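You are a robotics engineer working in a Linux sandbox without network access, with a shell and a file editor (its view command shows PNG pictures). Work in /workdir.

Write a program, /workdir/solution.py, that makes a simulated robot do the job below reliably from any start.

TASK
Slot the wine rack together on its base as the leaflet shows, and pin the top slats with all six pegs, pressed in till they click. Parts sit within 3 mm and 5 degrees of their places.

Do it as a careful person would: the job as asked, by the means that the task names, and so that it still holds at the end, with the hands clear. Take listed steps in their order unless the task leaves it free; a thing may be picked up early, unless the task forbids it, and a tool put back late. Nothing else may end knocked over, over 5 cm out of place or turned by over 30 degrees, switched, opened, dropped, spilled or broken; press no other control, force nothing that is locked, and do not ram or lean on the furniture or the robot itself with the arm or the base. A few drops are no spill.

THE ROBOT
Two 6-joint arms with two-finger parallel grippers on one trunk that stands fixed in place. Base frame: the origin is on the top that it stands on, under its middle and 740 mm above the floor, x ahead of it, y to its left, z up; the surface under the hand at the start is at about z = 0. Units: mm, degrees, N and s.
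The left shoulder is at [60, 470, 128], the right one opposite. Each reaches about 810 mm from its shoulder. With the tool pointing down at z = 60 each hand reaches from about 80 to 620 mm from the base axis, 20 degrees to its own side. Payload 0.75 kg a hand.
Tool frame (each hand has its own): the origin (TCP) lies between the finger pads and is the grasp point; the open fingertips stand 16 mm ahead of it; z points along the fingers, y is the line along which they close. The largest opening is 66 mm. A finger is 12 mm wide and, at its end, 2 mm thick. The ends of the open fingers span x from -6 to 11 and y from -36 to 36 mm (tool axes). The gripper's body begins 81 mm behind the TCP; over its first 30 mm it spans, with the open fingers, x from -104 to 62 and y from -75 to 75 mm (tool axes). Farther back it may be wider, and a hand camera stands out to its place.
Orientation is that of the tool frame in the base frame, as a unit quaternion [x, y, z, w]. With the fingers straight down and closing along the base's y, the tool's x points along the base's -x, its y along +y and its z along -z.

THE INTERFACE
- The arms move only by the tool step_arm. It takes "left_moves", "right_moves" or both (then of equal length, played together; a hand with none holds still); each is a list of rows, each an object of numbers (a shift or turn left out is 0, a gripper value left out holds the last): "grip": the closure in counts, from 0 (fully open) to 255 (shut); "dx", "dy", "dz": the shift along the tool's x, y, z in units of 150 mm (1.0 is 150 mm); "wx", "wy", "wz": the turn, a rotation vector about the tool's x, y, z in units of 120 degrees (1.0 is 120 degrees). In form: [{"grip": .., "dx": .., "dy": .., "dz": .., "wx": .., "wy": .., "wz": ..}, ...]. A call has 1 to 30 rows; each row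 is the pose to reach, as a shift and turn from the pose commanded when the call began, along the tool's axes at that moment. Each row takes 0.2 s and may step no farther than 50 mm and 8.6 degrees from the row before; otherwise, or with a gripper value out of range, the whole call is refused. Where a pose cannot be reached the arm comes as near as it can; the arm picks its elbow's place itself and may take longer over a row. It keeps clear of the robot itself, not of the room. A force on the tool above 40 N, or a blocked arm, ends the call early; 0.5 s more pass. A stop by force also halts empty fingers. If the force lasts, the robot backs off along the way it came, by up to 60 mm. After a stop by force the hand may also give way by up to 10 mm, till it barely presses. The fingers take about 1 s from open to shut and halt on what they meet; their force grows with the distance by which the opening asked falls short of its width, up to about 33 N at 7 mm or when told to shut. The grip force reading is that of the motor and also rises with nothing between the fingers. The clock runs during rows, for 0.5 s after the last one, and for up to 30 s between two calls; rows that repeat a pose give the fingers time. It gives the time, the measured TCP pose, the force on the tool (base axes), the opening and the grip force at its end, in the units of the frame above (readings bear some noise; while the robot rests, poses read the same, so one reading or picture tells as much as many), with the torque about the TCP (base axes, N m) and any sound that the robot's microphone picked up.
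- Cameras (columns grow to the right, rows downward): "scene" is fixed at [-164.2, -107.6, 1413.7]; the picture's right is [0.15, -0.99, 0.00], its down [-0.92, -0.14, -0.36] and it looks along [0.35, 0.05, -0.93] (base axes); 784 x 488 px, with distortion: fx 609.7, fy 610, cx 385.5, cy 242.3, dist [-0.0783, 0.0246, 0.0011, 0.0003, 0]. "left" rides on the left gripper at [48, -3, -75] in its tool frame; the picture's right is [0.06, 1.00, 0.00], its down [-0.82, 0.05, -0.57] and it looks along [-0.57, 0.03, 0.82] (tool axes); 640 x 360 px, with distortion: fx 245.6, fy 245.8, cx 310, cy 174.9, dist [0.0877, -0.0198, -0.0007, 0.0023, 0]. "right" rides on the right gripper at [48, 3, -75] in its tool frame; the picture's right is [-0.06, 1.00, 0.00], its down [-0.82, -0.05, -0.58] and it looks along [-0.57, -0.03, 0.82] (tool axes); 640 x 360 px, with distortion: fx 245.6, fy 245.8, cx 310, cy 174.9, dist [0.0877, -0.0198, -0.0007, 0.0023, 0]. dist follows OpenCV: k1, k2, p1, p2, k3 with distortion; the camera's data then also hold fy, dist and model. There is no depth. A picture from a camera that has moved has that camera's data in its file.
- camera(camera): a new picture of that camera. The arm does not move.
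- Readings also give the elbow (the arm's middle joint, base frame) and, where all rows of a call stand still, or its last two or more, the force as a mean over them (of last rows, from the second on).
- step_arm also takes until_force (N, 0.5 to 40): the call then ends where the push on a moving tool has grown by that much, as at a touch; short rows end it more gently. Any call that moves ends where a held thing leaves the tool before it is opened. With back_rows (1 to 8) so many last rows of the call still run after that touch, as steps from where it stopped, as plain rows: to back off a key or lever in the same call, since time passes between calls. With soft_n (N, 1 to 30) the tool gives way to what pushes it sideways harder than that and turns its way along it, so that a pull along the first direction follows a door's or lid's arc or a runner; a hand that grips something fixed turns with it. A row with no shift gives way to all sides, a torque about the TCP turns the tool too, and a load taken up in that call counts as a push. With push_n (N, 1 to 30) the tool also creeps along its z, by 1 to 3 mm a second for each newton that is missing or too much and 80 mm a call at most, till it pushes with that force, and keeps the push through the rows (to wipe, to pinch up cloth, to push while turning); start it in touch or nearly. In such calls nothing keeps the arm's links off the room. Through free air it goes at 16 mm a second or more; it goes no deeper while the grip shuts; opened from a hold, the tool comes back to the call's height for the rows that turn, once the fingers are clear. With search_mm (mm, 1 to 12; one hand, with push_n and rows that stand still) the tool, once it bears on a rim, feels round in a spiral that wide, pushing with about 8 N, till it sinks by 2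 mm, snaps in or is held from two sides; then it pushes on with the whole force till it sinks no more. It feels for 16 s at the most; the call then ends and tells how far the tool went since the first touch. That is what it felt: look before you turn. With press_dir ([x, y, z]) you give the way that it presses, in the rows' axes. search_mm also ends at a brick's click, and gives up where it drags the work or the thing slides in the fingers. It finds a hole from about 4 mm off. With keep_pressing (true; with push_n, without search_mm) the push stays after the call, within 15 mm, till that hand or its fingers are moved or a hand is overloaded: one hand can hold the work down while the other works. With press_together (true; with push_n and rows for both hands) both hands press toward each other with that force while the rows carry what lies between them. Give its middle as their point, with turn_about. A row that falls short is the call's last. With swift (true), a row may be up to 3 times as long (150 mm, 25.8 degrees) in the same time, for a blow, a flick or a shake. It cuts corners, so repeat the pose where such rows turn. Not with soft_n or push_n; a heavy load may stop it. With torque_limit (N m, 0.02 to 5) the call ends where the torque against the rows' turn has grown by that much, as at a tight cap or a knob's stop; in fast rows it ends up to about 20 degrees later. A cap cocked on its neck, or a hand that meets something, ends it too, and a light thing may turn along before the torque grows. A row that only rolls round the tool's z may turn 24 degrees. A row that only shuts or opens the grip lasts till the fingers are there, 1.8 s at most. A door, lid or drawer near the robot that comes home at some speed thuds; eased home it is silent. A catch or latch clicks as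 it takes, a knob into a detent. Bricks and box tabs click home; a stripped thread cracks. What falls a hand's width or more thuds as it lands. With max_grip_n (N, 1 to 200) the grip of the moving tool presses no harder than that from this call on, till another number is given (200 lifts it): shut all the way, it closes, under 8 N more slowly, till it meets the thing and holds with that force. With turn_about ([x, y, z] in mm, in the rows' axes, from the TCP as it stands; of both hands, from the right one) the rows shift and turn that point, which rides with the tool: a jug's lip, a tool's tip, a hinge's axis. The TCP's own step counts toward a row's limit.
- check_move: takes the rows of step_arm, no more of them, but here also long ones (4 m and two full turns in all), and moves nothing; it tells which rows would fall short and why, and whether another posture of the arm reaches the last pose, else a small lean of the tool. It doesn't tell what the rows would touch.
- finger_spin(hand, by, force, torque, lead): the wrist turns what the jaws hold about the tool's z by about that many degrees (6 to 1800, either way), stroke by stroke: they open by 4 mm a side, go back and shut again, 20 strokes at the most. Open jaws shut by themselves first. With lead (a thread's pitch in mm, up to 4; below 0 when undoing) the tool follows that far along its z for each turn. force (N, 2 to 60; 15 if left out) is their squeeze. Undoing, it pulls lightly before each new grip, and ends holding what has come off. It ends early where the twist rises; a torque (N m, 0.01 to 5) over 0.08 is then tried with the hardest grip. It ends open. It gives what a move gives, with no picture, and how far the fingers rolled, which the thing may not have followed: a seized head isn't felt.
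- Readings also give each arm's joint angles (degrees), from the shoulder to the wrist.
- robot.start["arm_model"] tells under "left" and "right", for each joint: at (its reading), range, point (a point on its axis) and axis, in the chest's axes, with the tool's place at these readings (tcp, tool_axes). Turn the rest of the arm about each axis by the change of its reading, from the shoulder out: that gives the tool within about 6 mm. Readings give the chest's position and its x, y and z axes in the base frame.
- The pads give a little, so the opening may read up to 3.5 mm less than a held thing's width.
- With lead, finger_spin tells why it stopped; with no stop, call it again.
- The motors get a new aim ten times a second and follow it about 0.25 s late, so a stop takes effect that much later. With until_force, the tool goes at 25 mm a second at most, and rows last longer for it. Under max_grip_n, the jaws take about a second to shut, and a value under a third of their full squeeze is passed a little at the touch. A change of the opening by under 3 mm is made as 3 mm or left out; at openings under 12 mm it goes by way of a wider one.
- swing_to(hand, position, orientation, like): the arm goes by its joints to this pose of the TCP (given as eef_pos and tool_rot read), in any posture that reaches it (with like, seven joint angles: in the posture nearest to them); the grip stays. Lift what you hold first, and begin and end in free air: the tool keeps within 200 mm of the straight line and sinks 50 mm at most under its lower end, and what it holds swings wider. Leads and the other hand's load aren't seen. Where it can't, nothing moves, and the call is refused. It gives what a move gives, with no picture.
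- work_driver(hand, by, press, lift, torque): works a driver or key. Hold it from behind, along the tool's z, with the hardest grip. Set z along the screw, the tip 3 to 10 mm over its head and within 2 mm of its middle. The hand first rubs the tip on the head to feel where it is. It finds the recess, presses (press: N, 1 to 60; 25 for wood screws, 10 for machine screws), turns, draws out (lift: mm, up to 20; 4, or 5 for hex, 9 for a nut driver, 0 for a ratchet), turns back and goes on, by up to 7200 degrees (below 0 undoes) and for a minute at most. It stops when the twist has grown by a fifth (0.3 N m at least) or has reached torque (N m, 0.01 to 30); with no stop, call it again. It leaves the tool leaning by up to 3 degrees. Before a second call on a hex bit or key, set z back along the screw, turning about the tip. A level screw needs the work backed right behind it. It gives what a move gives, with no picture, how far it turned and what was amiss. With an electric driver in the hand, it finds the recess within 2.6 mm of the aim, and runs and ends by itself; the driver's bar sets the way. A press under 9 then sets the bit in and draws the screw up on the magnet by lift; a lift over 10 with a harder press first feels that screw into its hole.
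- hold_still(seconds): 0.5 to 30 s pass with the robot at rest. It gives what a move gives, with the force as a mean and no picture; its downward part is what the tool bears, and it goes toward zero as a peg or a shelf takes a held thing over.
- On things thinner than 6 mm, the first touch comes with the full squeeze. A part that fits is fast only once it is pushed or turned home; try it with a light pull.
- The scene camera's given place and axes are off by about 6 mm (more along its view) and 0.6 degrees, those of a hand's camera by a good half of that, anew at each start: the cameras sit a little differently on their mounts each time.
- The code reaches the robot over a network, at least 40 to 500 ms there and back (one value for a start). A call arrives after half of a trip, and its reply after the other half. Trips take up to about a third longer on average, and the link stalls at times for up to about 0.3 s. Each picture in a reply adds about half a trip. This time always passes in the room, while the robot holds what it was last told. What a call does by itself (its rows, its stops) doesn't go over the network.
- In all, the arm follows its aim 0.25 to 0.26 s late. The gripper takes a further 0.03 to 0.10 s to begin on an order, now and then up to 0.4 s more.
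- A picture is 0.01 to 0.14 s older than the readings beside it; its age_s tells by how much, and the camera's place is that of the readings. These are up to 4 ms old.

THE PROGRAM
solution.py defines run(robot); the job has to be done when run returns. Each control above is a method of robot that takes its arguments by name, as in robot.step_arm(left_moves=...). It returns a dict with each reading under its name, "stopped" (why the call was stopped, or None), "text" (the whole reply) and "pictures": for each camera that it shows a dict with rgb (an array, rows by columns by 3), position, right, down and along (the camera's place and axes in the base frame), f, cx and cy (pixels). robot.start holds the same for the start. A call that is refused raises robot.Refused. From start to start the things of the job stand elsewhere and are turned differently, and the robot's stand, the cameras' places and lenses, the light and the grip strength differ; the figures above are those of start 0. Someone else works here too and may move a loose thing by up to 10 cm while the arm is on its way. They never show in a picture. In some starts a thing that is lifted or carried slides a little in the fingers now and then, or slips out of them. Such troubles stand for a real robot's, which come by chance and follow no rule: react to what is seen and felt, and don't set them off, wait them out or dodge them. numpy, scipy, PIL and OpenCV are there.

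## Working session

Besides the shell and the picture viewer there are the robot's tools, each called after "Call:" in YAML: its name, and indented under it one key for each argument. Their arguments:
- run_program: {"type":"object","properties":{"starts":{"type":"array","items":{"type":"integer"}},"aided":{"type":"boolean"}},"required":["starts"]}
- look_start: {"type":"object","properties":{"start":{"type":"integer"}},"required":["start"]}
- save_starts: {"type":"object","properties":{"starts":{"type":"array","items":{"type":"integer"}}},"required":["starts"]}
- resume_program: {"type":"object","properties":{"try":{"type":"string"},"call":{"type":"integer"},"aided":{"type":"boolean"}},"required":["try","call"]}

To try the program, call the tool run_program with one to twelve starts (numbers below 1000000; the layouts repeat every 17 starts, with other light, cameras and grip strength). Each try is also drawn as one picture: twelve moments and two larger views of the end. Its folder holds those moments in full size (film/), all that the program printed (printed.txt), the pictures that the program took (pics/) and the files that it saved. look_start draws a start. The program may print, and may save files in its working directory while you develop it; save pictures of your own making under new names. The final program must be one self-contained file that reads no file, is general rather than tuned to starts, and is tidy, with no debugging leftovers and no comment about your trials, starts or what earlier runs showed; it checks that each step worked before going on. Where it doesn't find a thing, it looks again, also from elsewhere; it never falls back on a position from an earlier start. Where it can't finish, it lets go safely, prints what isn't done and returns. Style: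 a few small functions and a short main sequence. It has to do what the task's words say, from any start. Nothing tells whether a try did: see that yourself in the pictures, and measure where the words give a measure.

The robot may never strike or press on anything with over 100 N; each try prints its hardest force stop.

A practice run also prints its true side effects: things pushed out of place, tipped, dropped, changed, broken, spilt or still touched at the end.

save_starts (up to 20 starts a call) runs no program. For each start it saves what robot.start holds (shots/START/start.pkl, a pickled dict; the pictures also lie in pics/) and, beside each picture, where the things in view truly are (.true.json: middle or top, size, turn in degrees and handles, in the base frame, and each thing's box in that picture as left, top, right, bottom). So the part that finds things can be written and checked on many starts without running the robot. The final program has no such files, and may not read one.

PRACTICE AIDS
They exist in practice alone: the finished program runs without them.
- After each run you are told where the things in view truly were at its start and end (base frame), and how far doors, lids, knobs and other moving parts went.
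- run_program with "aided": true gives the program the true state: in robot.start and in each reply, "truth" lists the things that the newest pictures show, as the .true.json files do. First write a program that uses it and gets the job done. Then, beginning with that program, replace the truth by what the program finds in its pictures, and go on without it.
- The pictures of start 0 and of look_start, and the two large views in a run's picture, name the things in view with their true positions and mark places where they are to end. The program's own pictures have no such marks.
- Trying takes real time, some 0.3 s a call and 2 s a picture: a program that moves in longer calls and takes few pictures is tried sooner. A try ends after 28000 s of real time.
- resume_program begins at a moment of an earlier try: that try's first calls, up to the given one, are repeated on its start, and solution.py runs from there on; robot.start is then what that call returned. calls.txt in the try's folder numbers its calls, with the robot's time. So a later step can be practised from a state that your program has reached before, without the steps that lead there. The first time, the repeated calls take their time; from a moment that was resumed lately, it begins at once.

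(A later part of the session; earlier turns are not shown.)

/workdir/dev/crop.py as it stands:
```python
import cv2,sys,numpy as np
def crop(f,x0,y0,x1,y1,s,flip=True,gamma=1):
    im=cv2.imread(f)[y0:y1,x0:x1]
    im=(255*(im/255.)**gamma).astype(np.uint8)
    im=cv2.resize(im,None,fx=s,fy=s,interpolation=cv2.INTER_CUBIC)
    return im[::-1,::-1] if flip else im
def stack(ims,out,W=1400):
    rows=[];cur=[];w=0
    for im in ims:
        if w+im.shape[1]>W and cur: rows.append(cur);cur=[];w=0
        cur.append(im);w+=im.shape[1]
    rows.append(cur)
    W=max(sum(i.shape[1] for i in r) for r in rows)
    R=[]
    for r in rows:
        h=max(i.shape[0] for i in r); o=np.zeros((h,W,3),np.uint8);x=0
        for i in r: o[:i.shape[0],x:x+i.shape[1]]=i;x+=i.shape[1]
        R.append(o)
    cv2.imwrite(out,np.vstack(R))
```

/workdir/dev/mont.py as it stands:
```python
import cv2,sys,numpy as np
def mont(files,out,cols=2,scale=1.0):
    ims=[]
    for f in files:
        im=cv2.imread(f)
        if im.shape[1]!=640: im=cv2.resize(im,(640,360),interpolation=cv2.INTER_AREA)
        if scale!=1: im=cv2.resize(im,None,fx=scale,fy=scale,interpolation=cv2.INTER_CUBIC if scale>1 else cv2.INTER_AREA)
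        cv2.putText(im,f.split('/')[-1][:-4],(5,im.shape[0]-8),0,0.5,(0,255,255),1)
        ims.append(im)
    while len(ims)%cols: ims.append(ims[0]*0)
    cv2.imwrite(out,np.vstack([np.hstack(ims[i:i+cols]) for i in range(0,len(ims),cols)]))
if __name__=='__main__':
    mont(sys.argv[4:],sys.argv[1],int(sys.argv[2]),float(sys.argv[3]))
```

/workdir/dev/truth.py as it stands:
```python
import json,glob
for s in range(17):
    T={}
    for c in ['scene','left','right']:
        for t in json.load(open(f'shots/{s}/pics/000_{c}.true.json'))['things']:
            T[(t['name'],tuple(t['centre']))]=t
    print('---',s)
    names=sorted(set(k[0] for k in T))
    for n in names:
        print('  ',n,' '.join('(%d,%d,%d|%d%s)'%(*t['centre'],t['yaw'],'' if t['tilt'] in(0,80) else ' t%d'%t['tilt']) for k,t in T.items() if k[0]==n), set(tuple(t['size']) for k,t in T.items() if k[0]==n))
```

Call:
run_program:
  starts: [0,1,9,11,6,15]
  aided: true

```text
start 0: the program ran to its end; ended at 61 s after 50 calls; force stops 0; side effects: none; picture: runs/004_start0/film.png
truly, at the start (base frame, mm): wine rack base middle [357.0, 8.0, 18.0], turned -86.0 degrees; scalloped rail middle [87.0, 217.0, 28.0], turned -75.0 degrees; scalloped rail middle [368.0, 327.0, 28.0], turned -91.0 degrees; notched side board middle [322.0, -264.0, 38.0], turned -90.0 degrees; notched side board middle [276.0, -294.0, 38.0], turned -86.0 degrees; scalloped rail middle [280.0, 294.0, 28.0], turned -76.0 degrees; scalloped rail middle [513.0, 163.0, 28.0], turned -98.0 degrees; drilled side board middle [363.0, -217.0, 38.0], turned -95.0 degrees; drilled side board middle [405.0, -255.0, 38.0], turned -90.0 degrees; top slat middle [191.0, 18.0, 6.0], turned -90.0 degrees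; top slat middle [441.0, 270.0, 6.0], turned -94.0 degrees; top slat middle [94.0, -207.0, 6.0], turned 88.0 degrees; oak peg middle [512.0, -119.0, 6.0], turned -18.0 degrees; oak peg middle [580.0, -183.0, 6.0], turned -70.0 degrees; oak peg middle [612.0, -237.0, 6.0], turned 11.0 degrees; oak peg middle [605.0, -115.0, 6.0], turned -37.0 degrees
truly, at the end (base frame, mm): wine rack base middle [357.0, 8.0, 18.0], turned -86.0 degrees; scalloped rail middle [87.0, 217.0, 28.0], turned -75.0 degrees; scalloped rail middle [368.0, 327.0, 28.0], turned -91.0 degrees; notched side board middle [322.0, -264.0, 38.0], turned -90.0 degrees; notched side board middle [276.0, -294.0, 38.0], turned -86.0 degrees; scalloped rail middle [280.0, 294.0, 28.0], turned -76.0 degrees; scalloped rail middle [513.0, 163.0, 28.0], turned -98.0 degrees; drilled side board middle [363.0, -217.0, 38.0], turned -95.0 degrees; drilled side board middle [405.0, -255.0, 38.0], turned -90.0 degrees; top slat middle [191.0, 18.0, 6.0], turned -90.0 degrees; top slat middle [441.0, 270.0, 6.0], turned -94.0 degrees; top slat middle [94.0, -207.0, 6.0], turned 88.0 degrees; oak peg middle [512.0, -119.0, 6.0], turned -18.0 degrees; oak peg middle [580.0, -183.0, 6.0], turned -70.0 degrees; oak peg middle [612.0, -237.0, 6.0], turned 11.0 degrees; oak peg middle [605.0, -115.0, 6.0], turned -37.0 degrees
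one []
right dq [ 0.  -0.4  0.3 -0.4  0.4  0. ] dp [-1.4 -3.3  0.8] q [ 48.4   0.3  91.3   0.   88.5 -41.6] None []
left dq [ 0.2 -0.7  0.3 -0.3 -0.1  0.5] dp [-2.2  1.5  3.1] q [-31.8   3.   77.   -2.3  90.3  13. ] None []
right dq [ 0.2 -0.4  0.1 -0.2  0.  -0.3] dp [-1.7 -0.2  1.8] q [ 31.8   3.   77.    2.3  90.3 -13. ] None []
left dq [ 0.3 -0.8  0.7 -0.9 -0.3  0.7] dp [-3.4  0.5  2.5] q [-25.6   7.7  70.8   4.3  92.4 -25. ] None []
right dq [ 0.1 -0.6  0.5  0.3 -0.1 -0. ] dp [-3.6  0.7  2.7] q [25.6  7.7 70.8 -4.3 92.4 25. ] None []
left dq [ 0.3 -0.7  0.2 -0.3  0.1  0.4] dp [-1.1  1.9  4.3] q [-34.4  24.5  61.6  -5.8 102.1 -35.2] None []
right dq [-0.1 -0.7  0.6 -0.2 -0.3 -0.3] dp [-0.7 -2.1  2.6] q [ 34.4  24.5  61.6   5.8 102.1  35.2] None []
left dq [ 0.6  0.9 -0.  -0.9 -0.2  0.8] dp [ 1.1 -0.3 -5.1] q [-30.4  -3.3 105.1   0.   78.2 -30.4] None []
right dq [ 0.   1.2 -0.6  0.3  0.6 -0.1] dp [ 0.8  1.7 -3.9] q [ 30.4  -3.3 105.1  -0.   78.2  30.4] None []
left dq [ 0.5  0.7 -0.4 -0.1  0.2  0.2] dp [ 2.6  0.6 -1.7] q [-46.2 -14.  119.6 -11.5  63.9  47.9] None []
right dq [-0.2  0.8 -0.3 -0.4  0.1  0.2] dp [ 2.8 -1.  -2.8] q [ 46.2 -14.  119.6  11.5  63.9 -47.9] None []
left dq [ 0.4  0.5  0.2 -0.4  0.   0.8] dp [ 0.3  0.6 -3.4] q [-41.1 -19.5 119.1 -20.6  64.9 -34.8] None []
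right dq [-0.1  0.7  0.2 -0.3 -0.2 -0.1] dp [ 1.3 -0.7 -5.6] q [ 41.1 -19.5 119.1  20.6  64.9  34.8] None []
left dq [ 0.3 -1.   0.7 -1.   0.2  1.4] dp [-4.1  2.3  2.2] q [ -36.6  -15.   116.6  -14.7   51.4 -140.2] None []
right dq [ 0.2 -0.8  0.6 -0.   0.2 -0.6] dp [-4. -2.  1.] q [ 36.6 -15.  116.6  14.7  51.4 140.2] None []
left dq [ 0.3  0.7 -0.3 -0.9  0.2  0.9] dp [ 0.3 -1.  -2.1] q [-29.3 -17.1 126.4 -20.7  46.2 -48.1] None []
right dq [ 0.3  0.9 -0.5 -0.   0.2  0.3] dp [ 0.5  2.1 -2.4] q [ 29.3 -17.1 126.4  20.7  46.2  48.1] None []
left dq [ 0.6  0.3 -0.  -0.9 -0.7  0.8] dp [ 1.9 -0.7 -1. ] q [-36.9 -23.2 128.6   2.9  54.8  -8.2] None []
right dq [-0.   0.5 -0.3 -0.  -0.2  0.2] dp [ 1.5  0.8 -1. ] q [ 36.9 -23.2 128.6  -2.9  54.8   8.2] None []
left dq [ 0.4 -0.   0.8 -0.4 -0.3  0.6] dp [-2.6  1.3 -4.6] q [-32.3 -25.4 120.2   0.   85.2 -32.3] None []
right dq [-0.1  0.3  0.6 -0.1 -0.3 -0.5] dp [-0.8 -1.2 -4.2] q [ 32.3 -25.4 120.2  -0.   85.2  32.3] None []
left dq [ 2.6  0.6  0.2 -1.  -0.2  2.4] dp [ 0.6  3.2 -2.8] q [ 12.1 -41.  120.3  -0.  100.7  12.1] None []
right dq [-1.1 -0.1  0.1  0.7 -0.2 -0.9] dp [ 0.  -0.3 -1. ] q [-12.1 -41.  120.3   0.  100.7 -12.1] None []

start 1: the program ran to its end; ended at 63 s after 50 calls; force stops 0; side effects: none; picture: runs/004_start1/film.png
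truly, at the start (base frame, mm): wine rack base middle [370.0, 142.0, 18.0], turned -88.0 degrees; scalloped rail middle [236.0, 435.0, 28.0], turned -90.0 degrees; scalloped rail middle [275.0, 420.0, 28.0], turned -90.0 degrees; notched side board middle [149.0, -32.0, 38.0], turned -84.0 degrees; notched side board middle [237.0, -75.0, 38.0], turned -79.0 degrees; scalloped rail middle [432.0, 405.0, 28.0], turned 101.0 degrees; scalloped rail middle [346.0, 416.0, 28.0], turned -76.0 degrees; drilled side board middle [331.0, -76.0, 38.0], turned -98.0 degrees; drilled side board middle [398.0, -96.0, 38.0], turned -104.0 degrees; top slat middle [177.0, 273.0, 6.0], turned -84.0 degrees; top slat middle [512.0, 491.0, 6.0], turned 87.0 degrees; top slat middle [336.0, -287.0, 6.0], turned 167.0 degrees; oak peg middle [245.0, 222.0, 6.0], turned -153.0 degrees; oak peg middle [628.0, 50.0, 6.0], turned -124.0 degrees; oak peg middle [507.0, 27.0, 6.0], turned 80.0 degrees; oak peg middle [610.0, 6.0, 6.0], turned -56.0 degrees
truly, at the end (base frame, mm): wine rack base middle [370.0, 142.0, 18.0], turned -88.0 degrees; scalloped rail middle [236.0, 435.0, 28.0], turned -90.0 degrees; scalloped rail middle [275.0, 420.0, 28.0], turned -90.0 degrees; notched side board middle [149.0, -32.0, 38.0], turned -84.0 degrees; notched side board middle [237.0, -75.0, 38.0], turned -79.0 degrees; scalloped rail middle [432.0, 405.0, 28.0], turned 101.0 degrees; scalloped rail middle [346.0, 416.0, 28.0], turned -76.0 degrees; drilled side board middle [331.0, -76.0, 38.0], turned -98.0 degrees; drilled side board middle [398.0, -96.0, 38.0], turned -104.0 degrees; top slat middle [177.0, 273.0, 6.0], turned -84.0 degrees; top slat middle [512.0, 491.0, 6.0], turned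 87.0 degrees; top slat middle [336.0, -287.0, 6.0], turned 167.0 degrees; oak peg middle [245.0, 222.0, 6.0], turned -153.0 degrees; oak peg middle [628.0, 50.0, 6.0], turned -124.0 degrees; oak peg middle [507.0, 27.0, 6.0], turned 80.0 degrees; oak peg middle [610.0, 6.0, 6.0], turned -56.0 degrees
one []
right dq [ 0.3 -0.9  0.5 -0.1  0.3  0.4] dp [-4.5 -2.4  3. ] q [ 48.4   0.3  91.3   0.   88.5 -41.6] None []
left dq [-0.2 -0.5  0.4  0.3 -0.4  0.1] dp [-1.8  0.5  1.4] q [-31.8   3.   77.   -2.3  90.3  13. ] None []
right dq [-0.3 -0.8  0.6  0.6 -0.4 -0.6] dp [-2.7 -1.3  2.7] q [ 31.8   3.   77.    2.3  90.3 -13. ] None []
left dq [-0.2 -0.3  0.1  0.1 -0.2 -0.2] dp [-1.4 -1.2  2. ] q [-25.6   7.7  70.8   4.3  92.4 -25. ] None []
right dq [-0.3 -0.5  0.2  0.9  0.1 -0.4] dp [-2.8 -0.5  3.1] q [25.6  7.7 70.8 -4.3 92.4 25. ] None []
left dq [-0.  -0.3  0.1  0.3 -0.1 -0.1] dp [0.1 0.9 1.6] q [-34.4  24.5  61.6  -5.8 102.1 -35.2] None []
right dq [-0.4 -0.8  0.2  0.4 -0.  -0.4] dp [-0.3 -2.3  5.7] q [ 34.4  24.5  61.6   5.8 102.1  35.2] None []
left dq [ 0.2  0.9 -0.  -0.1 -0.   0.1] dp [ 1.   0.5 -5.3] q [-30.4  -3.3 105.1   0.   78.2 -30.4] None []
right dq [-0.1  1.  -0.2  0.6 -0.  -0.5] dp [ 0.3  1.8 -5. ] q [ 30.4  -3.3 105.1  -0.   78.2  30.4] None []
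left dq [-0.1  1.  -0.5  0.7  0.2 -0.6] dp [ 2.3 -0.5 -3.2] q [-46.2 -14.  119.6 -11.5  63.9  47.9] None []
right dq [-0.3  0.7 -0.4  0.1  0.2 -0.3] dp [ 2.2  0.2 -1.3] q [ 46.2 -14.  119.6  11.5  63.9 -47.9] None []
left dq [-0.3  0.7  0.2  0.6 -0.4 -0.1] dp [ 0.5 -0.2 -5.4] q [-41.1 -19.5 119.1 -20.6  64.9 -34.8] None []
right dq [-0.2  0.4  0.2  0.3  0.  -0.8] dp [ 0.  -0.3 -3.4] q [ 41.1 -19.5 119.1  20.6  64.9  34.8] None []
left dq [-0.2 -0.8  0.5  0.2 -0.   0.1] dp [-3.2  2.   1.6] q [ -36.6  -15.   116.6  -14.7   51.4 -140.2] None []
right dq [-0.1 -0.9  0.7  0.8  0.2 -1. ] dp [-4.4 -1.7  1.2] q [ 36.6 -15.  116.6  14.7  51.4 140.2] None []
left dq [ 0.   0.8 -0.1  0.1 -0.1 -0.1] dp [ 1.  -0.2 -4.1] q [-29.3 -17.1 126.4 -20.7  46.2 -48.1] None []
right dq [-0.5  0.7 -0.1  1.6  0.4 -1.4] dp [ 0.   1.  -2.4] q [ 29.3 -17.1 126.4  20.7  46.2  48.1] None []
left dq [ 0.2  1.  -0.4 -0.1 -0.1 -0. ] dp [ 2.7 -0.5 -2.2] q [-36.9 -23.2 128.6   2.9  54.8  -8.2] None []
right dq [-0.6  0.6 -0.2  0.8 -0.3 -0.4] dp [ 2.3  0.2 -1.9] q [ 36.9 -23.2 128.6  -2.9  54.8   8.2] None []
left dq [-0.7  0.8  0.3  0.5 -0.5 -0.4] dp [ 0.2 -1.3 -5.1] q [-32.3 -25.4 120.2   0.   85.2 -32.3] None []
right dq [-0.6  0.3  0.6  0.6 -0.3 -0.9] dp [-1.2 -1.2 -4.4] q [ 32.3 -25.4 120.2  -0.   85.2  32.3] None []
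left dq [ 1.1 -0.1  0.1 -0.5 -0.3  0.9] dp [ 0.2  1.2 -0.7] q [ 12.1 -41.  120.3  -0.  100.7  12.1] None []
right dq [-1.7  0.6  0.5  1.2 -0.1 -1.4] dp [ 0.  -0.1 -4.8] q [-12.1 -41.  120.3   0.  100.7 -12.1] None []

start 9: the program ran to its end; ended at 48 s after 50 calls; force stops 0; side effects: none; picture: runs/004_start9/film.png
truly, at the start (base frame, mm): wine rack base middle [360.0, 69.0, 18.0], turned -91.0 degrees; scalloped rail middle [149.0, 186.0, 28.0], turned -84.0 degrees; scalloped rail middle [267.0, 368.0, 28.0], turned -94.0 degrees; notched side board middle [130.0, -60.0, 38.0], turned -107.0 degrees; notched side board middle [221.0, -156.0, 38.0], turned -90.0 degrees; scalloped rail middle [349.0, 327.0, 28.0], turned -90.0 degrees; scalloped rail middle [516.0, 259.0, 28.0], turned -85.0 degrees; drilled side board middle [340.0, -147.0, 38.0], turned -99.0 degrees; drilled side board middle [409.0, -148.0, 38.0], turned -86.0 degrees; top slat middle [223.0, 84.0, 6.0], turned -93.0 degrees; top slat middle [420.0, 414.0, 6.0], turned -81.0 degrees; top slat middle [267.0, -313.0, 6.0], turned -174.0 degrees; oak peg middle [327.0, -398.0, 6.0], turned -11.0 degrees; oak peg middle [565.0, -99.0, 7.0], turned 167.0 degrees; oak peg middle [717.0, -79.0, 6.0], turned -105.0 degrees; oak peg middle [541.0, -144.0, 6.0], turned -123.0 degrees
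truly, at the end (base frame, mm): wine rack base middle [360.0, 69.0, 18.0], turned -91.0 degrees; scalloped rail middle [149.0, 186.0, 28.0], turned -84.0 degrees; scalloped rail middle [267.0, 368.0, 28.0], turned -94.0 degrees; notched side board middle [130.0, -60.0, 38.0], turned -107.0 degrees; notched side board middle [221.0, -156.0, 38.0], turned -90.0 degrees; scalloped rail middle [349.0, 327.0, 28.0], turned -90.0 degrees; scalloped rail middle [516.0, 259.0, 28.0], turned -85.0 degrees; drilled side board middle [340.0, -147.0, 38.0], turned -99.0 degrees; drilled side board middle [409.0, -148.0, 38.0], turned -86.0 degrees; top slat middle [223.0, 84.0, 6.0], turned -93.0 degrees; top slat middle [420.0, 414.0, 6.0], turned -81.0 degrees; top slat middle [267.0, -313.0, 6.0], turned -174.0 degrees; oak peg middle [327.0, -398.0, 6.0], turned -11.0 degrees; oak peg middle [565.0, -99.0, 7.0], turned 167.0 degrees; oak peg middle [717.0, -79.0, 6.0], turned -105.0 degrees; oak peg middle [541.0, -144.0, 6.0], turned -123.0 degrees
one []
right dq [ 0.4 -0.4  0.4 -0.2  0.3  0.6] dp [-3.8 -1.7  0.2] q [ 48.4   0.3  91.3   0.   88.5 -41.6] None []
left dq [ 0.1 -0.9  0.7 -0.4 -0.3  0.4] dp [-3.5  0.8  2.2] q [-31.8   3.   77.   -2.3  90.3  13. ] None []
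right dq [-0.2 -0.  -0.3  0.1  0.5 -0.2] dp [-1.  -1.3  1. ] q [ 31.8   3.   77.    2.3  90.3 -13. ] None []
left dq [ 0.4 -0.6  0.4 -0.8  0.   0.7] dp [-2.7  1.2  2. ] q [-25.6   7.7  70.8   4.3  92.4 -25. ] None []
right dq [-0.2 -0.2  0.3  0.5  0.  -0.5] dp [-1.6 -0.4 -0.4] q [25.6  7.7 70.8 -4.3 92.4 25. ] None []
left dq [ 0.4 -0.7  0.3 -0.3  0.1  0.5] dp [-1.1  2.4  3.6] q [-34.4  24.5  61.6  -5.8 102.1 -35.2] None []
right dq [-0.4  0.  -0.4  0.   0.5 -0.2] dp [ 1.4 -2.7  1.8] q [ 34.4  24.5  61.6   5.8 102.1  35.2] None []
left dq [-0.   0.6 -0.2 -0.6  0.2  0.1] dp [-0.8 -1.7 -3.2] q [-30.4  -3.3 105.1   0.   78.2 -30.4] None []
right dq [-0.1  1.5 -0.7  0.4 -0.  -0.2] dp [ 2.8  2.5 -5.3] q [ 30.4  -3.3 105.1  -0.   78.2  30.4] None []
left dq [ 0.2  0.5 -0.6  0.3  0.6 -0.2] dp [2.  0.9 0.6] q [-46.2 -14.  119.6 -11.5  63.9  47.9] None []
right dq [-0.   1.  -0.5 -0.6  0.2  0.5] dp [ 2.8  0.  -3.1] q [ 46.2 -14.  119.6  11.5  63.9 -47.9] None []
left dq [ 0.2  0.2  0.2 -0.2  0.1  0.8] dp [-0.8  0.9 -2.8] q [-41.1 -19.5 119.1 -20.6  64.9 -34.8] None []
right dq [ 0.1  0.8  0.  -0.3 -0.1 -0.1] dp [ 0.9  0.  -5. ] q [ 41.1 -19.5 119.1  20.6  64.9  34.8] None []
left dq [ 0.2 -1.1  0.7 -0.8 -0.   1.1] dp [-3.8  2.2  2.7] q [ -36.6  -15.   116.6  -14.7   51.4 -140.2] None []
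right dq [-0.1 -0.3  0.3  0.3  0.2 -0.4] dp [-2.  -1.3  0. ] q [ 36.6 -15.  116.6  14.7  51.4 140.2] None []
left dq [ 0.1  0.5 -0.3 -0.8  0.2  0.5] dp [ 0.4 -1.4 -0.2] q [-29.3 -17.1 126.4 -20.7  46.2 -48.1] None []
right dq [-0.1  1.  -0.5  0.4  0.3 -0.4] dp [ 1.   1.4 -2.4] q [ 29.3 -17.1 126.4  20.7  46.2  48.1] None []
left dq [ 0.3  0.1 -0.2 -0.6 -0.3  0.3] dp [ 1.2 -1.1  0.6] q [-36.9 -23.2 128.6   2.9  54.8  -8.2] None []
right dq [-0.2  0.9 -0.7  0.1  0.2  0. ] dp [ 2.5  1.1 -0.8] q [ 36.9 -23.2 128.6  -2.9  54.8   8.2] None []
left dq [ 0.2  0.1  0.7 -0.5 -0.6  0.8] dp [-1.8 -0.4 -4.6] q [-32.3 -25.4 120.2   0.   85.2 -32.3] None []
right dq [ 0.   0.5  0.7  0.  -0.2 -0.5] dp [-1.8 -1.1 -5.6] q [ 32.3 -25.4 120.2  -0.   85.2  32.3] None []
left dq [ 2.2  0.   0.5 -1.1 -0.1  2.1] dp [-1.1  1.2 -2.9] q [ 12.1 -41.  120.3  -0.  100.7  12.1] None []
right dq [-1.2  0.4  0.3  0.6 -0.1 -1. ] dp [ 0.  -1.  -2.9] q [-12.1 -41.  120.3   0.  100.7 -12.1] None []

start 11: the program ran to its end; ended at 42 s after 50 calls; force stops 0; side effects: none; picture: runs/004_start11/film.png
truly, at the start (base frame, mm): wine rack base middle [320.0, 66.0, 18.0], turned -100.0 degrees; scalloped rail middle [245.0, 341.0, 28.0], turned -97.0 degrees; scalloped rail middle [332.0, 375.0, 28.0], turned -89.0 degrees; notched side board middle [258.0, -170.0, 38.0], turned -90.0 degrees; notched side board middle [298.0, -162.0, 38.0], turned -91.0 degrees; scalloped rail middle [189.0, 248.0, 28.0], turned 89.0 degrees; scalloped rail middle [397.0, 409.0, 28.0], turned -87.0 degrees; drilled side board middle [348.0, -170.0, 38.0], turned -95.0 degrees; drilled side board middle [412.0, -184.0, 38.0], turned -82.0 degrees; top slat middle [114.0, 155.0, 6.0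], turned -91.0 degrees; top slat middle [486.0, 484.0, 6.0], turned 102.0 degrees; top slat middle [405.0, -373.0, 6.0], turned -4.0 degrees; oak peg middle [552.0, -21.0, 6.0], turned -36.0 degrees; oak peg middle [607.0, -165.0, 6.0], turned -17.0 degrees; oak peg middle [142.0, -197.0, 6.0], turned -57.0 degrees; oak peg middle [140.0, -125.0, 6.0], turned 163.0 degrees
truly, at the end (base frame, mm): wine rack base middle [320.0, 66.0, 18.0], turned -100.0 degrees; scalloped rail middle [245.0, 341.0, 28.0], turned -97.0 degrees; scalloped rail middle [332.0, 375.0, 28.0], turned -89.0 degrees; notched side board middle [258.0, -170.0, 38.0], turned -90.0 degrees; notched side board middle [298.0, -162.0, 38.0], turned -91.0 degrees; scalloped rail middle [189.0, 248.0, 28.0], turned 89.0 degrees; scalloped rail middle [397.0, 409.0, 28.0], turned -87.0 degrees; drilled side board middle [348.0, -170.0, 38.0], turned -95.0 degrees; drilled side board middle [412.0, -184.0, 38.0], turned -82.0 degrees; top slat middle [114.0, 155.0, 6.0], turned -91.0 degrees; top slat middle [486.0, 484.0, 6.0], turned 102.0 degrees; top slat middle [405.0, -373.0, 6.0], turned -4.0 degrees; oak peg middle [552.0, -21.0, 6.0], turned -36.0 degrees; oak peg middle [607.0, -165.0, 6.0], turned -17.0 degrees; oak peg middle [142.0, -197.0, 6.0], turned -57.0 degrees; oak peg middle [140.0, -125.0, 6.0], turned 163.0 degrees
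 []
right dq [ 0.  -1.   0.9 -0.2 -0.2  0. ] dp [-2.3 -4.   1.1] q [ 48.4   0.3  91.3   0.   88.5 -41.6] None []
left dq [ 0.3 -0.7  0.7 -0.7 -0.3  0.5] dp [-2.7  1.7  1. ] q [-31.8   3.   77.   -2.3  90.3  13. ] None []
right dq [ 0.  -0.9  0.7  0.  -0.3 -0.2] dp [-3.3 -1.5  2.3] q [ 31.8   3.   77.    2.3  90.3 -13. ] None []
left dq [ 0.5 -0.4  0.3 -1.   0.2  0.6] dp [-2.5  1.3  1.1] q [-25.6   7.7  70.8   4.3  92.4 -25. ] None []
right dq [-0.2 -0.5  0.5  0.4 -0.2 -0.1] dp [-1.9 -0.9  1.3] q [25.6  7.7 70.8 -4.3 92.4 25. ] None []
left dq [ 0.6 -0.7  0.9 -0.5 -0.4  0.6] dp [-0.6  3.   1.4] q [-34.4  24.5  61.6  -5.8 102.1 -35.2] None []
right dq [-0.4 -0.6  0.6  0.1 -0.3 -0.5] dp [ 0.  -2.7  1.5] q [ 34.4  24.5  61.6   5.8 102.1  35.2] None []
left dq [ 0.7  1.1 -0.1 -0.9  0.1  0.6] dp [ 1.4  0.8 -5.8] q [-30.4  -3.3 105.1   0.   78.2 -30.4] None []
right dq [ 0.2  0.9 -0.1  0.3  0.1  0. ] dp [-1.   2.2 -5.2] q [ 30.4  -3.3 105.1  -0.   78.2  30.4] None []
left dq [ 0.4  0.8 -0.6 -0.2  0.3  0.4] dp [ 2.8 -0.3 -1.4] q [-46.2 -14.  119.6 -11.5  63.9  47.9] None []
right dq [-0.1  0.8 -0.5 -0.5  0.3  0.2] dp [ 2.7 -0.4 -2.1] q [ 46.2 -14.  119.6  11.5  63.9 -47.9] None []
left dq [ 0.3  0.4  0.  -0.4 -0.1  0.8] dp [ 0.6 -0.4 -2.4] q [-41.1 -19.5 119.1 -20.6  64.9 -34.8] None []
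right dq [ 0.   0.6  0.2  0.  -0.1 -0.2] dp [ 0.  -0.5 -4.9] q [ 41.1 -19.5 119.1  20.6  64.9  34.8] None []
left dq [ 0.3 -0.8  0.7 -1.   0.1  0.9] dp [-3.8  1.8  1.2] q [ -36.6  -15.   116.6  -14.7   51.4 -140.2] None []
right dq [-0.  -0.8  0.5  0.3  0.1 -0.6] dp [-3.2 -1.9  1.2] q [ 36.6 -15.  116.6  14.7  51.4 140.2] None []
left dq [ 0.2  0.6 -0.2 -0.9  0.3  0.2] dp [-0.1 -1.2 -1.6] q [-29.3 -17.1 126.4 -20.7  46.2 -48.1] None []
right dq [ 0.2  0.7 -0.1  0.3  0.1 -0. ] dp [-0.7  1.6 -3.2] q [ 29.3 -17.1 126.4  20.7  46.2  48.1] None []
left dq [ 0.4  0.5 -0.2 -0.9 -0.5  0.3] dp [ 1.5 -1.7 -1.4] q [-36.9 -23.2 128.6   2.9  54.8  -8.2] None []
right dq [-0.4  0.4 -0.1  0.6 -0.5 -0.2] dp [ 1.9  0.7 -0.8] q [ 36.9 -23.2 128.6  -2.9  54.8   8.2] None []
left dq [ 0.7  0.4  0.5 -0.4 -0.4  1. ] dp [ 0.4  1.7 -4.4] q [-32.3 -25.4 120.2   0.   85.2 -32.3] None []
right dq [ 0.1  0.5  0.5  0.1 -0.4 -0.5] dp [-1.2 -0.1 -4.9] q [ 32.3 -25.4 120.2  -0.   85.2  32.3] None []
left dq [ 1.4  0.3  0.2 -1.1 -0.4  1. ] dp [ 1.2  0.  -2.6] q [ 12.1 -41.  120.3  -0.  100.7  12.1] None []
right dq [-0.9  0.5  0.5  0.7 -0.7 -1. ] dp [ 2.  -0.4 -4.2] q [-12.1 -41.  120.3   0.  100.7 -12.1] None []

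start 6: the program ran to its end; ended at 52 s after 50 calls; force stops 0; side effects: none; picture: runs/004_start6/film.png
truly, at the start (base frame, mm): wine rack base middle [345.0, 6.0, 18.0], turned -174.0 degrees; scalloped rail middle [335.0, 265.0, 28.0], turned 84.0 degrees; scalloped rail middle [257.0, 297.0, 28.0], turned 85.0 degrees; notched side board middle [246.0, -251.0, 38.0], turned -81.0 degrees; notched side board middle [290.0, -260.0, 38.0], turned -90.0 degrees; scalloped rail middle [495.0, 157.0, 28.0], turned 90.0 degrees; scalloped rail middle [384.0, 254.0, 28.0], turned -88.0 degrees; drilled side board middle [343.0, -272.0, 38.0], turned -85.0 degrees; drilled side board middle [417.0, -250.0, 38.0], turned -95.0 degrees; top slat middle [145.0, -20.0, 6.0], turned 77.0 degrees; top slat middle [440.0, 280.0, 6.0], turned -90.0 degrees; top slat middle [364.0, -398.0, 6.0], turned -2.0 degrees; oak peg middle [297.0, -127.0, 6.0], turned -166.0 degrees; oak peg middle [656.0, -195.0, 6.0], turned 31.0 degrees; oak peg middle [62.0, -160.0, 6.0], turned -102.0 degrees; oak peg middle [434.0, -465.0, 6.0], turned -78.0 degrees
truly, at the end (base frame, mm): wine rack base middle [345.0, 6.0, 18.0], turned -174.0 degrees; scalloped rail middle [335.0, 265.0, 28.0], turned 84.0 degrees; scalloped rail middle [257.0, 297.0, 28.0], turned 85.0 degrees; notched side board middle [246.0, -251.0, 38.0], turned -81.0 degrees; notched side board middle [290.0, -260.0, 38.0], turned -90.0 degrees; scalloped rail middle [495.0, 157.0, 28.0], turned 90.0 degrees; scalloped rail middle [384.0, 254.0, 28.0], turned -88.0 degrees; drilled side board middle [343.0, -272.0, 38.0], turned -85.0 degrees; drilled side board middle [417.0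, -250.0, 38.0], turned -95.0 degrees; top slat middle [145.0, -20.0, 6.0], turned 77.0 degrees; top slat middle [440.0, 280.0, 6.0], turned -90.0 degrees; top slat middle [364.0, -398.0, 6.0], turned -2.0 degrees; oak peg middle [297.0, -127.0, 6.0], turned -166.0 degrees; oak peg middle [656.0, -195.0, 6.0], turned 31.0 degrees; oak peg middle [62.0, -160.0, 6.0], turned -102.0 degrees; oak peg middle [434.0, -465.0, 6.0], turned -78.0 degrees
 []
right dq [ 0.6 -0.6  0.4 -0.6  0.2  0.5] dp [-4.2 -1.3  1.8] q [ 48.4   0.3  91.3   0.   88.5 -41.6] None []
left dq [ 0.6 -0.8  0.7 -0.8 -0.4  1. ] dp [-1.5  2.8  1.4] q [-31.8   3.   77.   -2.3  90.3  13. ] None []
right dq [ 0.4 -0.7  0.5 -0.5 -0.2 -0.2] dp [-3.2 -0.5  1.7] q [ 31.8   3.   77.    2.3  90.3 -13. ] None []
left dq [ 0.7 -1.   1.  -1.3 -0.6  0.6] dp [-3.1  1.6  1.9] q [-25.6   7.7  70.8   4.3  92.4 -25. ] None []
right dq [ 0.3 -0.6  0.6  0.1 -0.2 -0.4] dp [-3.6  1.1  2.1] q [25.6  7.7 70.8 -4.3 92.4 25. ] None []
left dq [ 0.4 -0.6  0.3 -0.4 -0.1  0.3] dp [-0.2  1.9  3.7] q [-34.4  24.5  61.6  -5.8 102.1 -35.2] None []
right dq [ 0.  -0.5  0.3 -0.6  0.1 -0.4] dp [-0.5 -2.7  2.1] q [ 34.4  24.5  61.6   5.8 102.1  35.2] None []
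left dq [ 0.4  0.9 -0.2 -1.1  0.2  0.4] dp [-0.5 -1.8 -4.5] q [-30.4  -3.3 105.1   0.   78.2 -30.4] None []
right dq [ 0.3  1.3 -0.7  0.   0.3  0.2] dp [ 1.4  2.8 -4.5] q [ 30.4  -3.3 105.1  -0.   78.2  30.4] None []
left dq [ 0.4  0.6 -0.2 -0.4  0.2  0.3] dp [ 0.8  0.3 -2.2] q [-46.2 -14.  119.6 -11.5  63.9  47.9] None []
right dq [-0.   0.9 -0.3 -0.6 -0.1  0.4] dp [ 2.3 -0.1 -3.7] q [ 46.2 -14.  119.6  11.5  63.9 -47.9] None []
left dq [ 0.5  0.4  0.4 -0.7  0.1  1.1] dp [-0.1  1.1 -3.8] q [-41.1 -19.5 119.1 -20.6  64.9 -34.8] None []
right dq [ 0.4  0.9  0.2 -0.7 -0.1 -0.1] dp [-0.7 -0.2 -7.4] q [ 41.1 -19.5 119.1  20.6  64.9  34.8] None []
left dq [ 0.5 -0.9  0.5 -1.3  0.5  1.1] dp [-3.5  2.5  2.5] q [ -36.6  -15.   116.6  -14.7   51.4 -140.2] None []
right dq [ 0.3 -0.8  0.7 -0.1 -0.  -0.5] dp [-4.3 -1.7  0.5] q [ 36.6 -15.  116.6  14.7  51.4 140.2] None []
left dq [ 0.4  0.7 -0.1 -1.2  0.4  0.8] dp [-0.6 -0.5 -3.1] q [-29.3 -17.1 126.4 -20.7  46.2 -48.1] None []
right dq [ 0.3  0.9 -0.4 -0.3  0.3  0.4] dp [ 0.3  1.2 -3.2] q [ 29.3 -17.1 126.4  20.7  46.2  48.1] None []
left dq [ 0.6  0.4 -0.1 -1.1 -0.4  0.7] dp [ 1.3 -0.5 -1.1] q [-36.9 -23.2 128.6   2.9  54.8  -8.2] None []
right dq [-0.1  0.7 -0.4 -0.   0.  -0.1] dp [ 1.6  0.9 -1.1] q [ 36.9 -23.2 128.6  -2.9  54.8   8.2] None []
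left dq [ 0.6  0.3  0.5 -0.8 -0.4  1. ] dp [-1.6  0.1 -4.1] q [-32.3 -25.4 120.2   0.   85.2 -32.3] None []
right dq [ 0.6  0.7  0.4 -0.5 -0.1  0.3] dp [-1.1  0.2 -5. ] q [ 32.3 -25.4 120.2  -0.   85.2  32.3] None []
left dq [ 2.3  0.7  0.2 -1.2 -0.4  2.1] dp [ 1.7  2.2 -3.3] q [ 12.1 -41.  120.3  -0.  100.7  12.1] None []
right dq [-0.4  0.3  0.3  0.4 -0.3 -0.4] dp [ 0.5  0.  -2.8] q [-12.1 -41.  120.3   0.  100.7 -12.1] None []

start 15: the program ran to its end; ended at 44 s after 50 calls; force stops 0; side effects: none; picture: runs/004_start15/film.png
truly, at the start (base frame, mm): wine rack base middle [436.0, -13.0, 18.0], turned 101.0 degrees; scalloped rail middle [240.0, 201.0, 28.0], turned -87.0 degrees; scalloped rail middle [310.0, 308.0, 28.0], turned 95.0 degrees; notched side board middle [245.0, -255.0, 38.0], turned -89.0 degrees; notched side board middle [304.0, -258.0, 38.0], turned -91.0 degrees; scalloped rail middle [147.0, 207.0, 28.0], turned 73.0 degrees; scalloped rail middle [378.0, 290.0, 28.0], turned -90.0 degrees; drilled side board middle [339.0, -249.0, 38.0], turned -89.0 degrees; drilled side board middle [388.0, -250.0, 38.0], turned -87.0 degrees; top slat middle [78.0, -176.0, 6.0], turned 99.0 degrees; top slat middle [478.0, 301.0, 6.0], turned 85.0 degrees; top slat middle [244.0, -501.0, 6.0], turned 72.0 degrees; oak peg middle [594.0, -97.0, 6.0], turned 5.0 degrees; oak peg middle [259.0, -44.0, 6.0], turned -16.0 degrees; oak peg middle [385.0, -418.0, 6.0], turned -21.0 degrees; oak peg middle [568.0, -385.0, 6.0], turned -124.0 degrees
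truly, at the end (base frame, mm): wine rack base middle [436.0, -13.0, 18.0], turned 101.0 degrees; scalloped rail middle [240.0, 201.0, 28.0], turned -87.0 degrees; scalloped rail middle [310.0, 308.0, 28.0], turned 95.0 degrees; notched side board middle [245.0, -255.0, 38.0], turned -89.0 degrees; notched side board middle [304.0, -258.0, 38.0], turned -91.0 degrees; scalloped rail middle [147.0, 207.0, 28.0], turned 73.0 degrees; scalloped rail middle [378.0, 290.0, 28.0], turned -90.0 degrees; drilled side board middle [339.0, -249.0, 38.0], turned -89.0 degrees; drilled side board middle [388.0, -250.0, 38.0], turned -87.0 degrees; top slat middle [78.0, -176.0, 6.0], turned 99.0 degrees; top slat middle [478.0, 301.0, 6.0], turned 85.0 degrees; top slat middle [244.0, -501.0, 6.0], turned 72.0 degrees; oak peg middle [594.0, -97.0, 6.0], turned 5.0 degrees; oak peg middle [259.0, -44.0, 6.0], turned -16.0 degrees; oak peg middle [385.0, -418.0, 6.0], turned -21.0 degrees; oak peg middle [568.0, -385.0, 6.0], turned -124.0 degrees
one []
right dq [ 0.5 -0.7  0.5 -0.7  0.2  0.5] dp [-3.6 -2.3  1.6] q [ 48.4   0.3  91.3   0.   88.5 -41.6] None []
left dq [ 0.3 -0.9  0.6 -0.6 -0.5  0.5] dp [-2.2  1.2  3.2] q [-31.8   3.   77.   -2.3  90.3  13. ] None []
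right dq [ 0.5 -0.6  0.2 -0.7  0.1 -0.1] dp [-2.9 -0.4  2.4] q [ 31.8   3.   77.    2.3  90.3 -13. ] None []
left dq [ 0.4 -0.9  0.7 -0.9 -0.2  0.3] dp [-3.8  1.6  2.9] q [-25.6   7.7  70.8   4.3  92.4 -25. ] None []
right dq [ 0.3 -0.6  0.4 -0.4  0.   0.1] dp [-3.3 -0.2  2.2] q [25.6  7.7 70.8 -4.3 92.4 25. ] None []
left dq [ 0.5 -0.7  0.5 -0.4 -0.4  0.5] dp [0.3 2.3 2.7] q [-34.4  24.5  61.6  -5.8 102.1 -35.2] None []
right dq [-0.2 -0.6  0.7 -0.6 -0.6 -0.1] dp [ 1.2 -3.6  0.8] q [ 34.4  24.5  61.6   5.8 102.1  35.2] None []
left dq [ 0.3  0.7 -0.  -1.  -0.1  0.4] dp [-0.2 -1.7 -4.2] q [-30.4  -3.3 105.1   0.   78.2 -30.4] None []
right dq [ 0.4  1.5 -0.8 -0.1  0.3  0.4] dp [ 1.5  3.4 -4.8] q [ 30.4  -3.3 105.1  -0.   78.2  30.4] None []
left dq [ 0.5  0.3  0.  -0.1 -0.   0.4] dp [ 2.3  1.6 -1.6] q [-46.2 -14.  119.6 -11.5  63.9  47.9] None []
right dq [ 0.1  1.  -0.3 -0.7  0.2  0.4] dp [ 1.7 -0.6 -4.6] q [ 46.2 -14.  119.6  11.5  63.9 -47.9] None []
left dq [-0.   0.2  0.4 -0.2 -0.2  0.6] dp [-1.5  0.1 -3.9] q [-41.1 -19.5 119.1 -20.6  64.9 -34.8] None []
right dq [ 0.6  0.8  0.2 -1.1 -0.2  0.6] dp [-0.3 -0.4 -7.2] q [ 41.1 -19.5 119.1  20.6  64.9  34.8] None []
left dq [ 0.1 -0.9  0.7 -0.9 -0.   0.7] dp [-4.   1.2  1.8] q [ -36.6  -15.   116.6  -14.7   51.4 -140.2] None []
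right dq [ 0.4 -0.8  0.6 -0.6  0.1  0. ] dp [-4.1 -1.9  0.1] q [ 36.6 -15.  116.6  14.7  51.4 140.2] None []
left dq [ 0.3  0.5 -0.1 -1.2  0.2  0.7] dp [-0.3 -1.1 -1.8] q [-29.3 -17.1 126.4 -20.7  46.2 -48.1] None []
right dq [ 0.2  0.9 -0.4 -0.6  0.4  0.7] dp [-0.1  0.5 -3.4] q [ 29.3 -17.1 126.4  20.7  46.2  48.1] None []
left dq [ 0.6  0.3 -0.2 -1.  -0.4  0.5] dp [ 1.6 -1.1 -0.3] q [-36.9 -23.2 128.6   2.9  54.8  -8.2] None []
right dq [ 0.1  0.7 -0.5 -0.3  0.1  0.6] dp [ 1.6  0.5 -0.7] q [ 36.9 -23.2 128.6  -2.9  54.8   8.2] None []
left dq [ 0.4 -0.1  0.7 -0.6 -0.1  1. ] dp [-2.9  1.2 -3.4] q [-32.3 -25.4 120.2   0.   85.2 -32.3] None []
right dq [ 0.4  0.6  0.4 -0.5 -0.2  0.2] dp [-0.6 -0.3 -4.5] q [ 32.3 -25.4 120.2  -0.   85.2  32.3] None []
left dq [ 2.7  0.5  0.4 -1.2 -0.   2.6] dp [-0.8  2.4 -3.5] q [ 12.1 -41.  120.3  -0.  100.7  12.1] None []
right dq [-0.3  0.2  0.1  0.1 -0.4 -0.1] dp [ 1.3 -0.7 -1.3] q [-12.1 -41.  120.3   0.  100.7 -12.1] None []
```

```bash
cd /workdir; ls -la runs runs/*/log.pkl; cat runs/*_start9/printed.txt
```

```text
-rw-r--r--  1 agent agent 10173129 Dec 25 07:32 runs/003_start0/log.pkl
-rw-r--r--  1 agent agent 24578340 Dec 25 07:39 runs/004_start0/log.pkl
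-rw-r--r--  1 agent agent 24578305 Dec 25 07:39 runs/004_start1/log.pkl
-rw-r--r--  1 agent agent 24578154 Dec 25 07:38 runs/004_start11/log.pkl
-rw-r--r--  1 agent agent 24578328 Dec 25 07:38 runs/004_start15/log.pkl
-rw-r--r--  1 agent agent 24578324 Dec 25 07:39 runs/004_start6/log.pkl
-rw-r--r--  1 agent agent 24578310 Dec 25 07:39 runs/004_start9/log.pkl

runs:
total 40
drwxr-xr-x 10 agent agent 4096 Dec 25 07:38 .
drwxr-xr-x  8 agent agent 4096 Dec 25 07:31 ..
drwxr-xr-x  3 agent agent 4096 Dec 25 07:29 002_start1
drwxr-xr-x  4 agent agent 4096 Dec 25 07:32 003_start0
drwxr-xr-x  4 agent agent 4096 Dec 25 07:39 004_start0
drwxr-xr-x  4 agent agent 4096 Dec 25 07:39 004_start1
drwxr-xr-x  4 agent agent 4096 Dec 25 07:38 004_start11
drwxr-xr-x  4 agent agent 4096 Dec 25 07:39 004_start15
drwxr-xr-x  4 agent agent 4096 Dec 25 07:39 004_start6
drwxr-xr-x  4 agent agent 4096 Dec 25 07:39 004_start9
left dq [ 0.5  0.4 -0.2 -0.7  0.2  0.2] dp [ 1.3  0.  -0.9] q [-32.2  -5.3  78.3   0.  106.9 -32.2] None []
right dq [-0.1  0.6 -0.4  0.3  0.5 -0.2] dp [ 0.7  0.7 -0.9] q [ 32.2  -5.3  78.3  -0.  106.9  32.2] None []
left dq [ 0.4 -0.1  0.2  0.1 -0.6  0.6] dp [ 2.4  0.6 -1. ] q [-39.7 -15.4  89.3  -7.  113.7 -42.1] None []
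right dq [-0.2  0.4 -0.3 -0.2  0.1 -0.5] dp [ 2.4 -0.3 -1.1] q [ 39.7 -15.4  89.3   7.  113.7  42.1] None []
left dq [-0.2  0.1 -0.1  0.5 -0.1 -0.1] dp [ 1.1  0.  -0.9] q [-57.2 -17.3  95.7 -13.3 109.4 -60.8] None []
right dq [ 0.2  0.5 -0.4 -0.2  0.4  0.3] dp [ 0.4  0.5 -0.5] q [ 57.2 -17.3  95.7  13.3 109.4  60.8] None []
left dq [-0.1 -1.1  0.2  0.2  0.2 -0.4] dp [-1.4  3.6  4.2] q [-62.6 -10.3  95.4   0.   94.9  -2.6] None []
right dq [ 0.  -0.5  0.  -0.2  0.1  0.3] dp [-0.3 -1.8  2.3] q [ 62.6 -10.3  95.4  -0.   94.9   2.6] None []
left dq [ 0.1 -1.   0.5  0.1  0.   0.1] dp [-2.3  3.   3.2] q [-48.4   0.3  91.3  -0.   88.5  41.6] None []
right dq [ 0.4 -0.4  0.4 -0.2  0.3  0.6] dp [-3.8 -1.7  0.2] q [ 48.4   0.3  91.3   0.   88.5 -41.6] None []
left dq [ 0.1 -0.9  0.7 -0.4 -0.3  0.4] dp [-3.5  0.8  2.2] q [-31.8   3.   77.   -2.3  90.3  13. ] None []
right dq [-0.2 -0.  -0.3  0.1  0.5 -0.2] dp [-1.  -1.3  1. ] q [ 31.8   3.   77.    2.3  90.3 -13. ] None []
left dq [ 0.4 -0.6  0.4 -0.8  0.   0.7] dp [-2.7  1.2  2. ] q [-25.6   7.7  70.8   4.3  92.4 -25. ] None []
right dq [-0.2 -0.2  0.3  0.5  0.  -0.5] dp [-1.6 -0.4 -0.4] q [25.6  7.7 70.8 -4.3 92.4 25. ] None []
left dq [ 0.4 -0.7  0.3 -0.3  0.1  0.5] dp [-1.1  2.4  3.6] q [-34.4  24.5  61.6  -5.8 102.1 -35.2] None []
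right dq [-0.4  0.  -0.4  0.   0.5 -0.2] dp [ 1.4 -2.7  1.8] q [ 34.4  24.5  61.6   5.8 102.1  35.2] None []
left dq [-0.   0.6 -0.2 -0.6  0.2  0.1] dp [-0.8 -1.7 -3.2] q [-30.4  -3.3 105.1   0.   78.2 -30.4] None []
right dq [-0.1  1.5 -0.7  0.4 -0.  -0.2] dp [ 2.8  2.5 -5.3] q [ 30.4  -3.3 105.1  -0.   78.2  30.4] None []
left dq [ 0.2  0.5 -0.6  0.3  0.6 -0.2] dp [2.  0.9 0.6] q [-46.2 -14.  119.6 -11.5  63.9  47.9] None []
right dq [-0.   1.  -0.5 -0.6  0.2  0.5] dp [ 2.8  0.  -3.1] q [ 46.2 -14.  119.6  11.5  63.9 -47.9] None []
left dq [ 0.2  0.2  0.2 -0.2  0.1  0.8] dp [-0.8  0.9 -2.8] q [-41.1 -19.5 119.1 -20.6  64.9 -34.8] None []
right dq [ 0.1  0.8  0.  -0.3 -0.1 -0.1] dp [ 0.9  0.  -5. ] q [ 41.1 -19.5 119.1  20.6  64.9  34.8] None []
left dq [ 0.2 -1.1  0.7 -0.8 -0.   1.1] dp [-3.8  2.2  2.7] q [ -36.6  -15.   116.6  -14.7   51.4 -140.2] None []
right dq [-0.1 -0.3  0.3  0.3  0.2 -0.4] dp [-2.  -1.3  0. ] q [ 36.6 -15.  116.6  14.7  51.4 140.2] None []
left dq [ 0.1  0.5 -0.3 -0.8  0.2  0.5] dp [ 0.4 -1.4 -0.2] q [-29.3 -17.1 126.4 -20.7  46.2 -48.1] None []
right dq [-0.1  1.  -0.5  0.4  0.3 -0.4] dp [ 1.   1.4 -2.4] q [ 29.3 -17.1 126.4  20.7  46.2  48.1] None []
left dq [ 0.3  0.1 -0.2 -0.6 -0.3  0.3] dp [ 1.2 -1.1  0.6] q [-36.9 -23.2 128.6   2.9  54.8  -8.2] None []
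right dq [-0.2  0.9 -0.7  0.1  0.2  0. ] dp [ 2.5  1.1 -0.8] q [ 36.9 -23.2 128.6  -2.9  54.8   8.2] None []
left dq [ 0.2  0.1  0.7 -0.5 -0.6  0.8] dp [-1.8 -0.4 -4.6] q [-32.3 -25.4 120.2   0.   85.2 -32.3] None []
right dq [ 0.   0.5  0.7  0.  -0.2 -0.5] dp [-1.8 -1.1 -5.6] q [ 32.3 -25.4 120.2  -0.   85.2  32.3] None []
left dq [ 2.2  0.   0.5 -1.1 -0.1  2.1] dp [-1.1  1.2 -2.9] q [ 12.1 -41.  120.3  -0.  100.7  12.1] None []
right dq [-1.2  0.4  0.3  0.6 -0.1 -1. ] dp [ 0.  -1.  -2.9] q [-12.1 -41.  120.3   0.  100.7 -12.1] None []
```

```bash
cd /workdir
python3 - <<'E'
import pickle,cv2,numpy as np
L=pickle.load(open('runs/004_start9/log.pkl','rb'))
ims=[cv2.resize(l['pic']['rgb'][:,:,::-1],(480,270),interpolation=cv2.INTER_AREA) for l in L if l['h']=='left'][:15]
cv2.imwrite('v/a.png',np.vstack([np.hstack(ims[i:i+3]) for i in range(0,15,3)]))
print([ (l['read']['left_width'],l['grip']) for l in L if l['h']=='left'])
E
```

```text
[(66.1, 0), (66.1, 0), (66.1, 0), (66.1, 0), (66.1, 0), (66.1, 0), (66.1, 0), (66.1, 0), (39.9, 100), (14.1, 200), (0.0, 255), (66.1, 0), (66.1, 0), (66.1, 0), (66.1, 0), (66.1, 0)]
```

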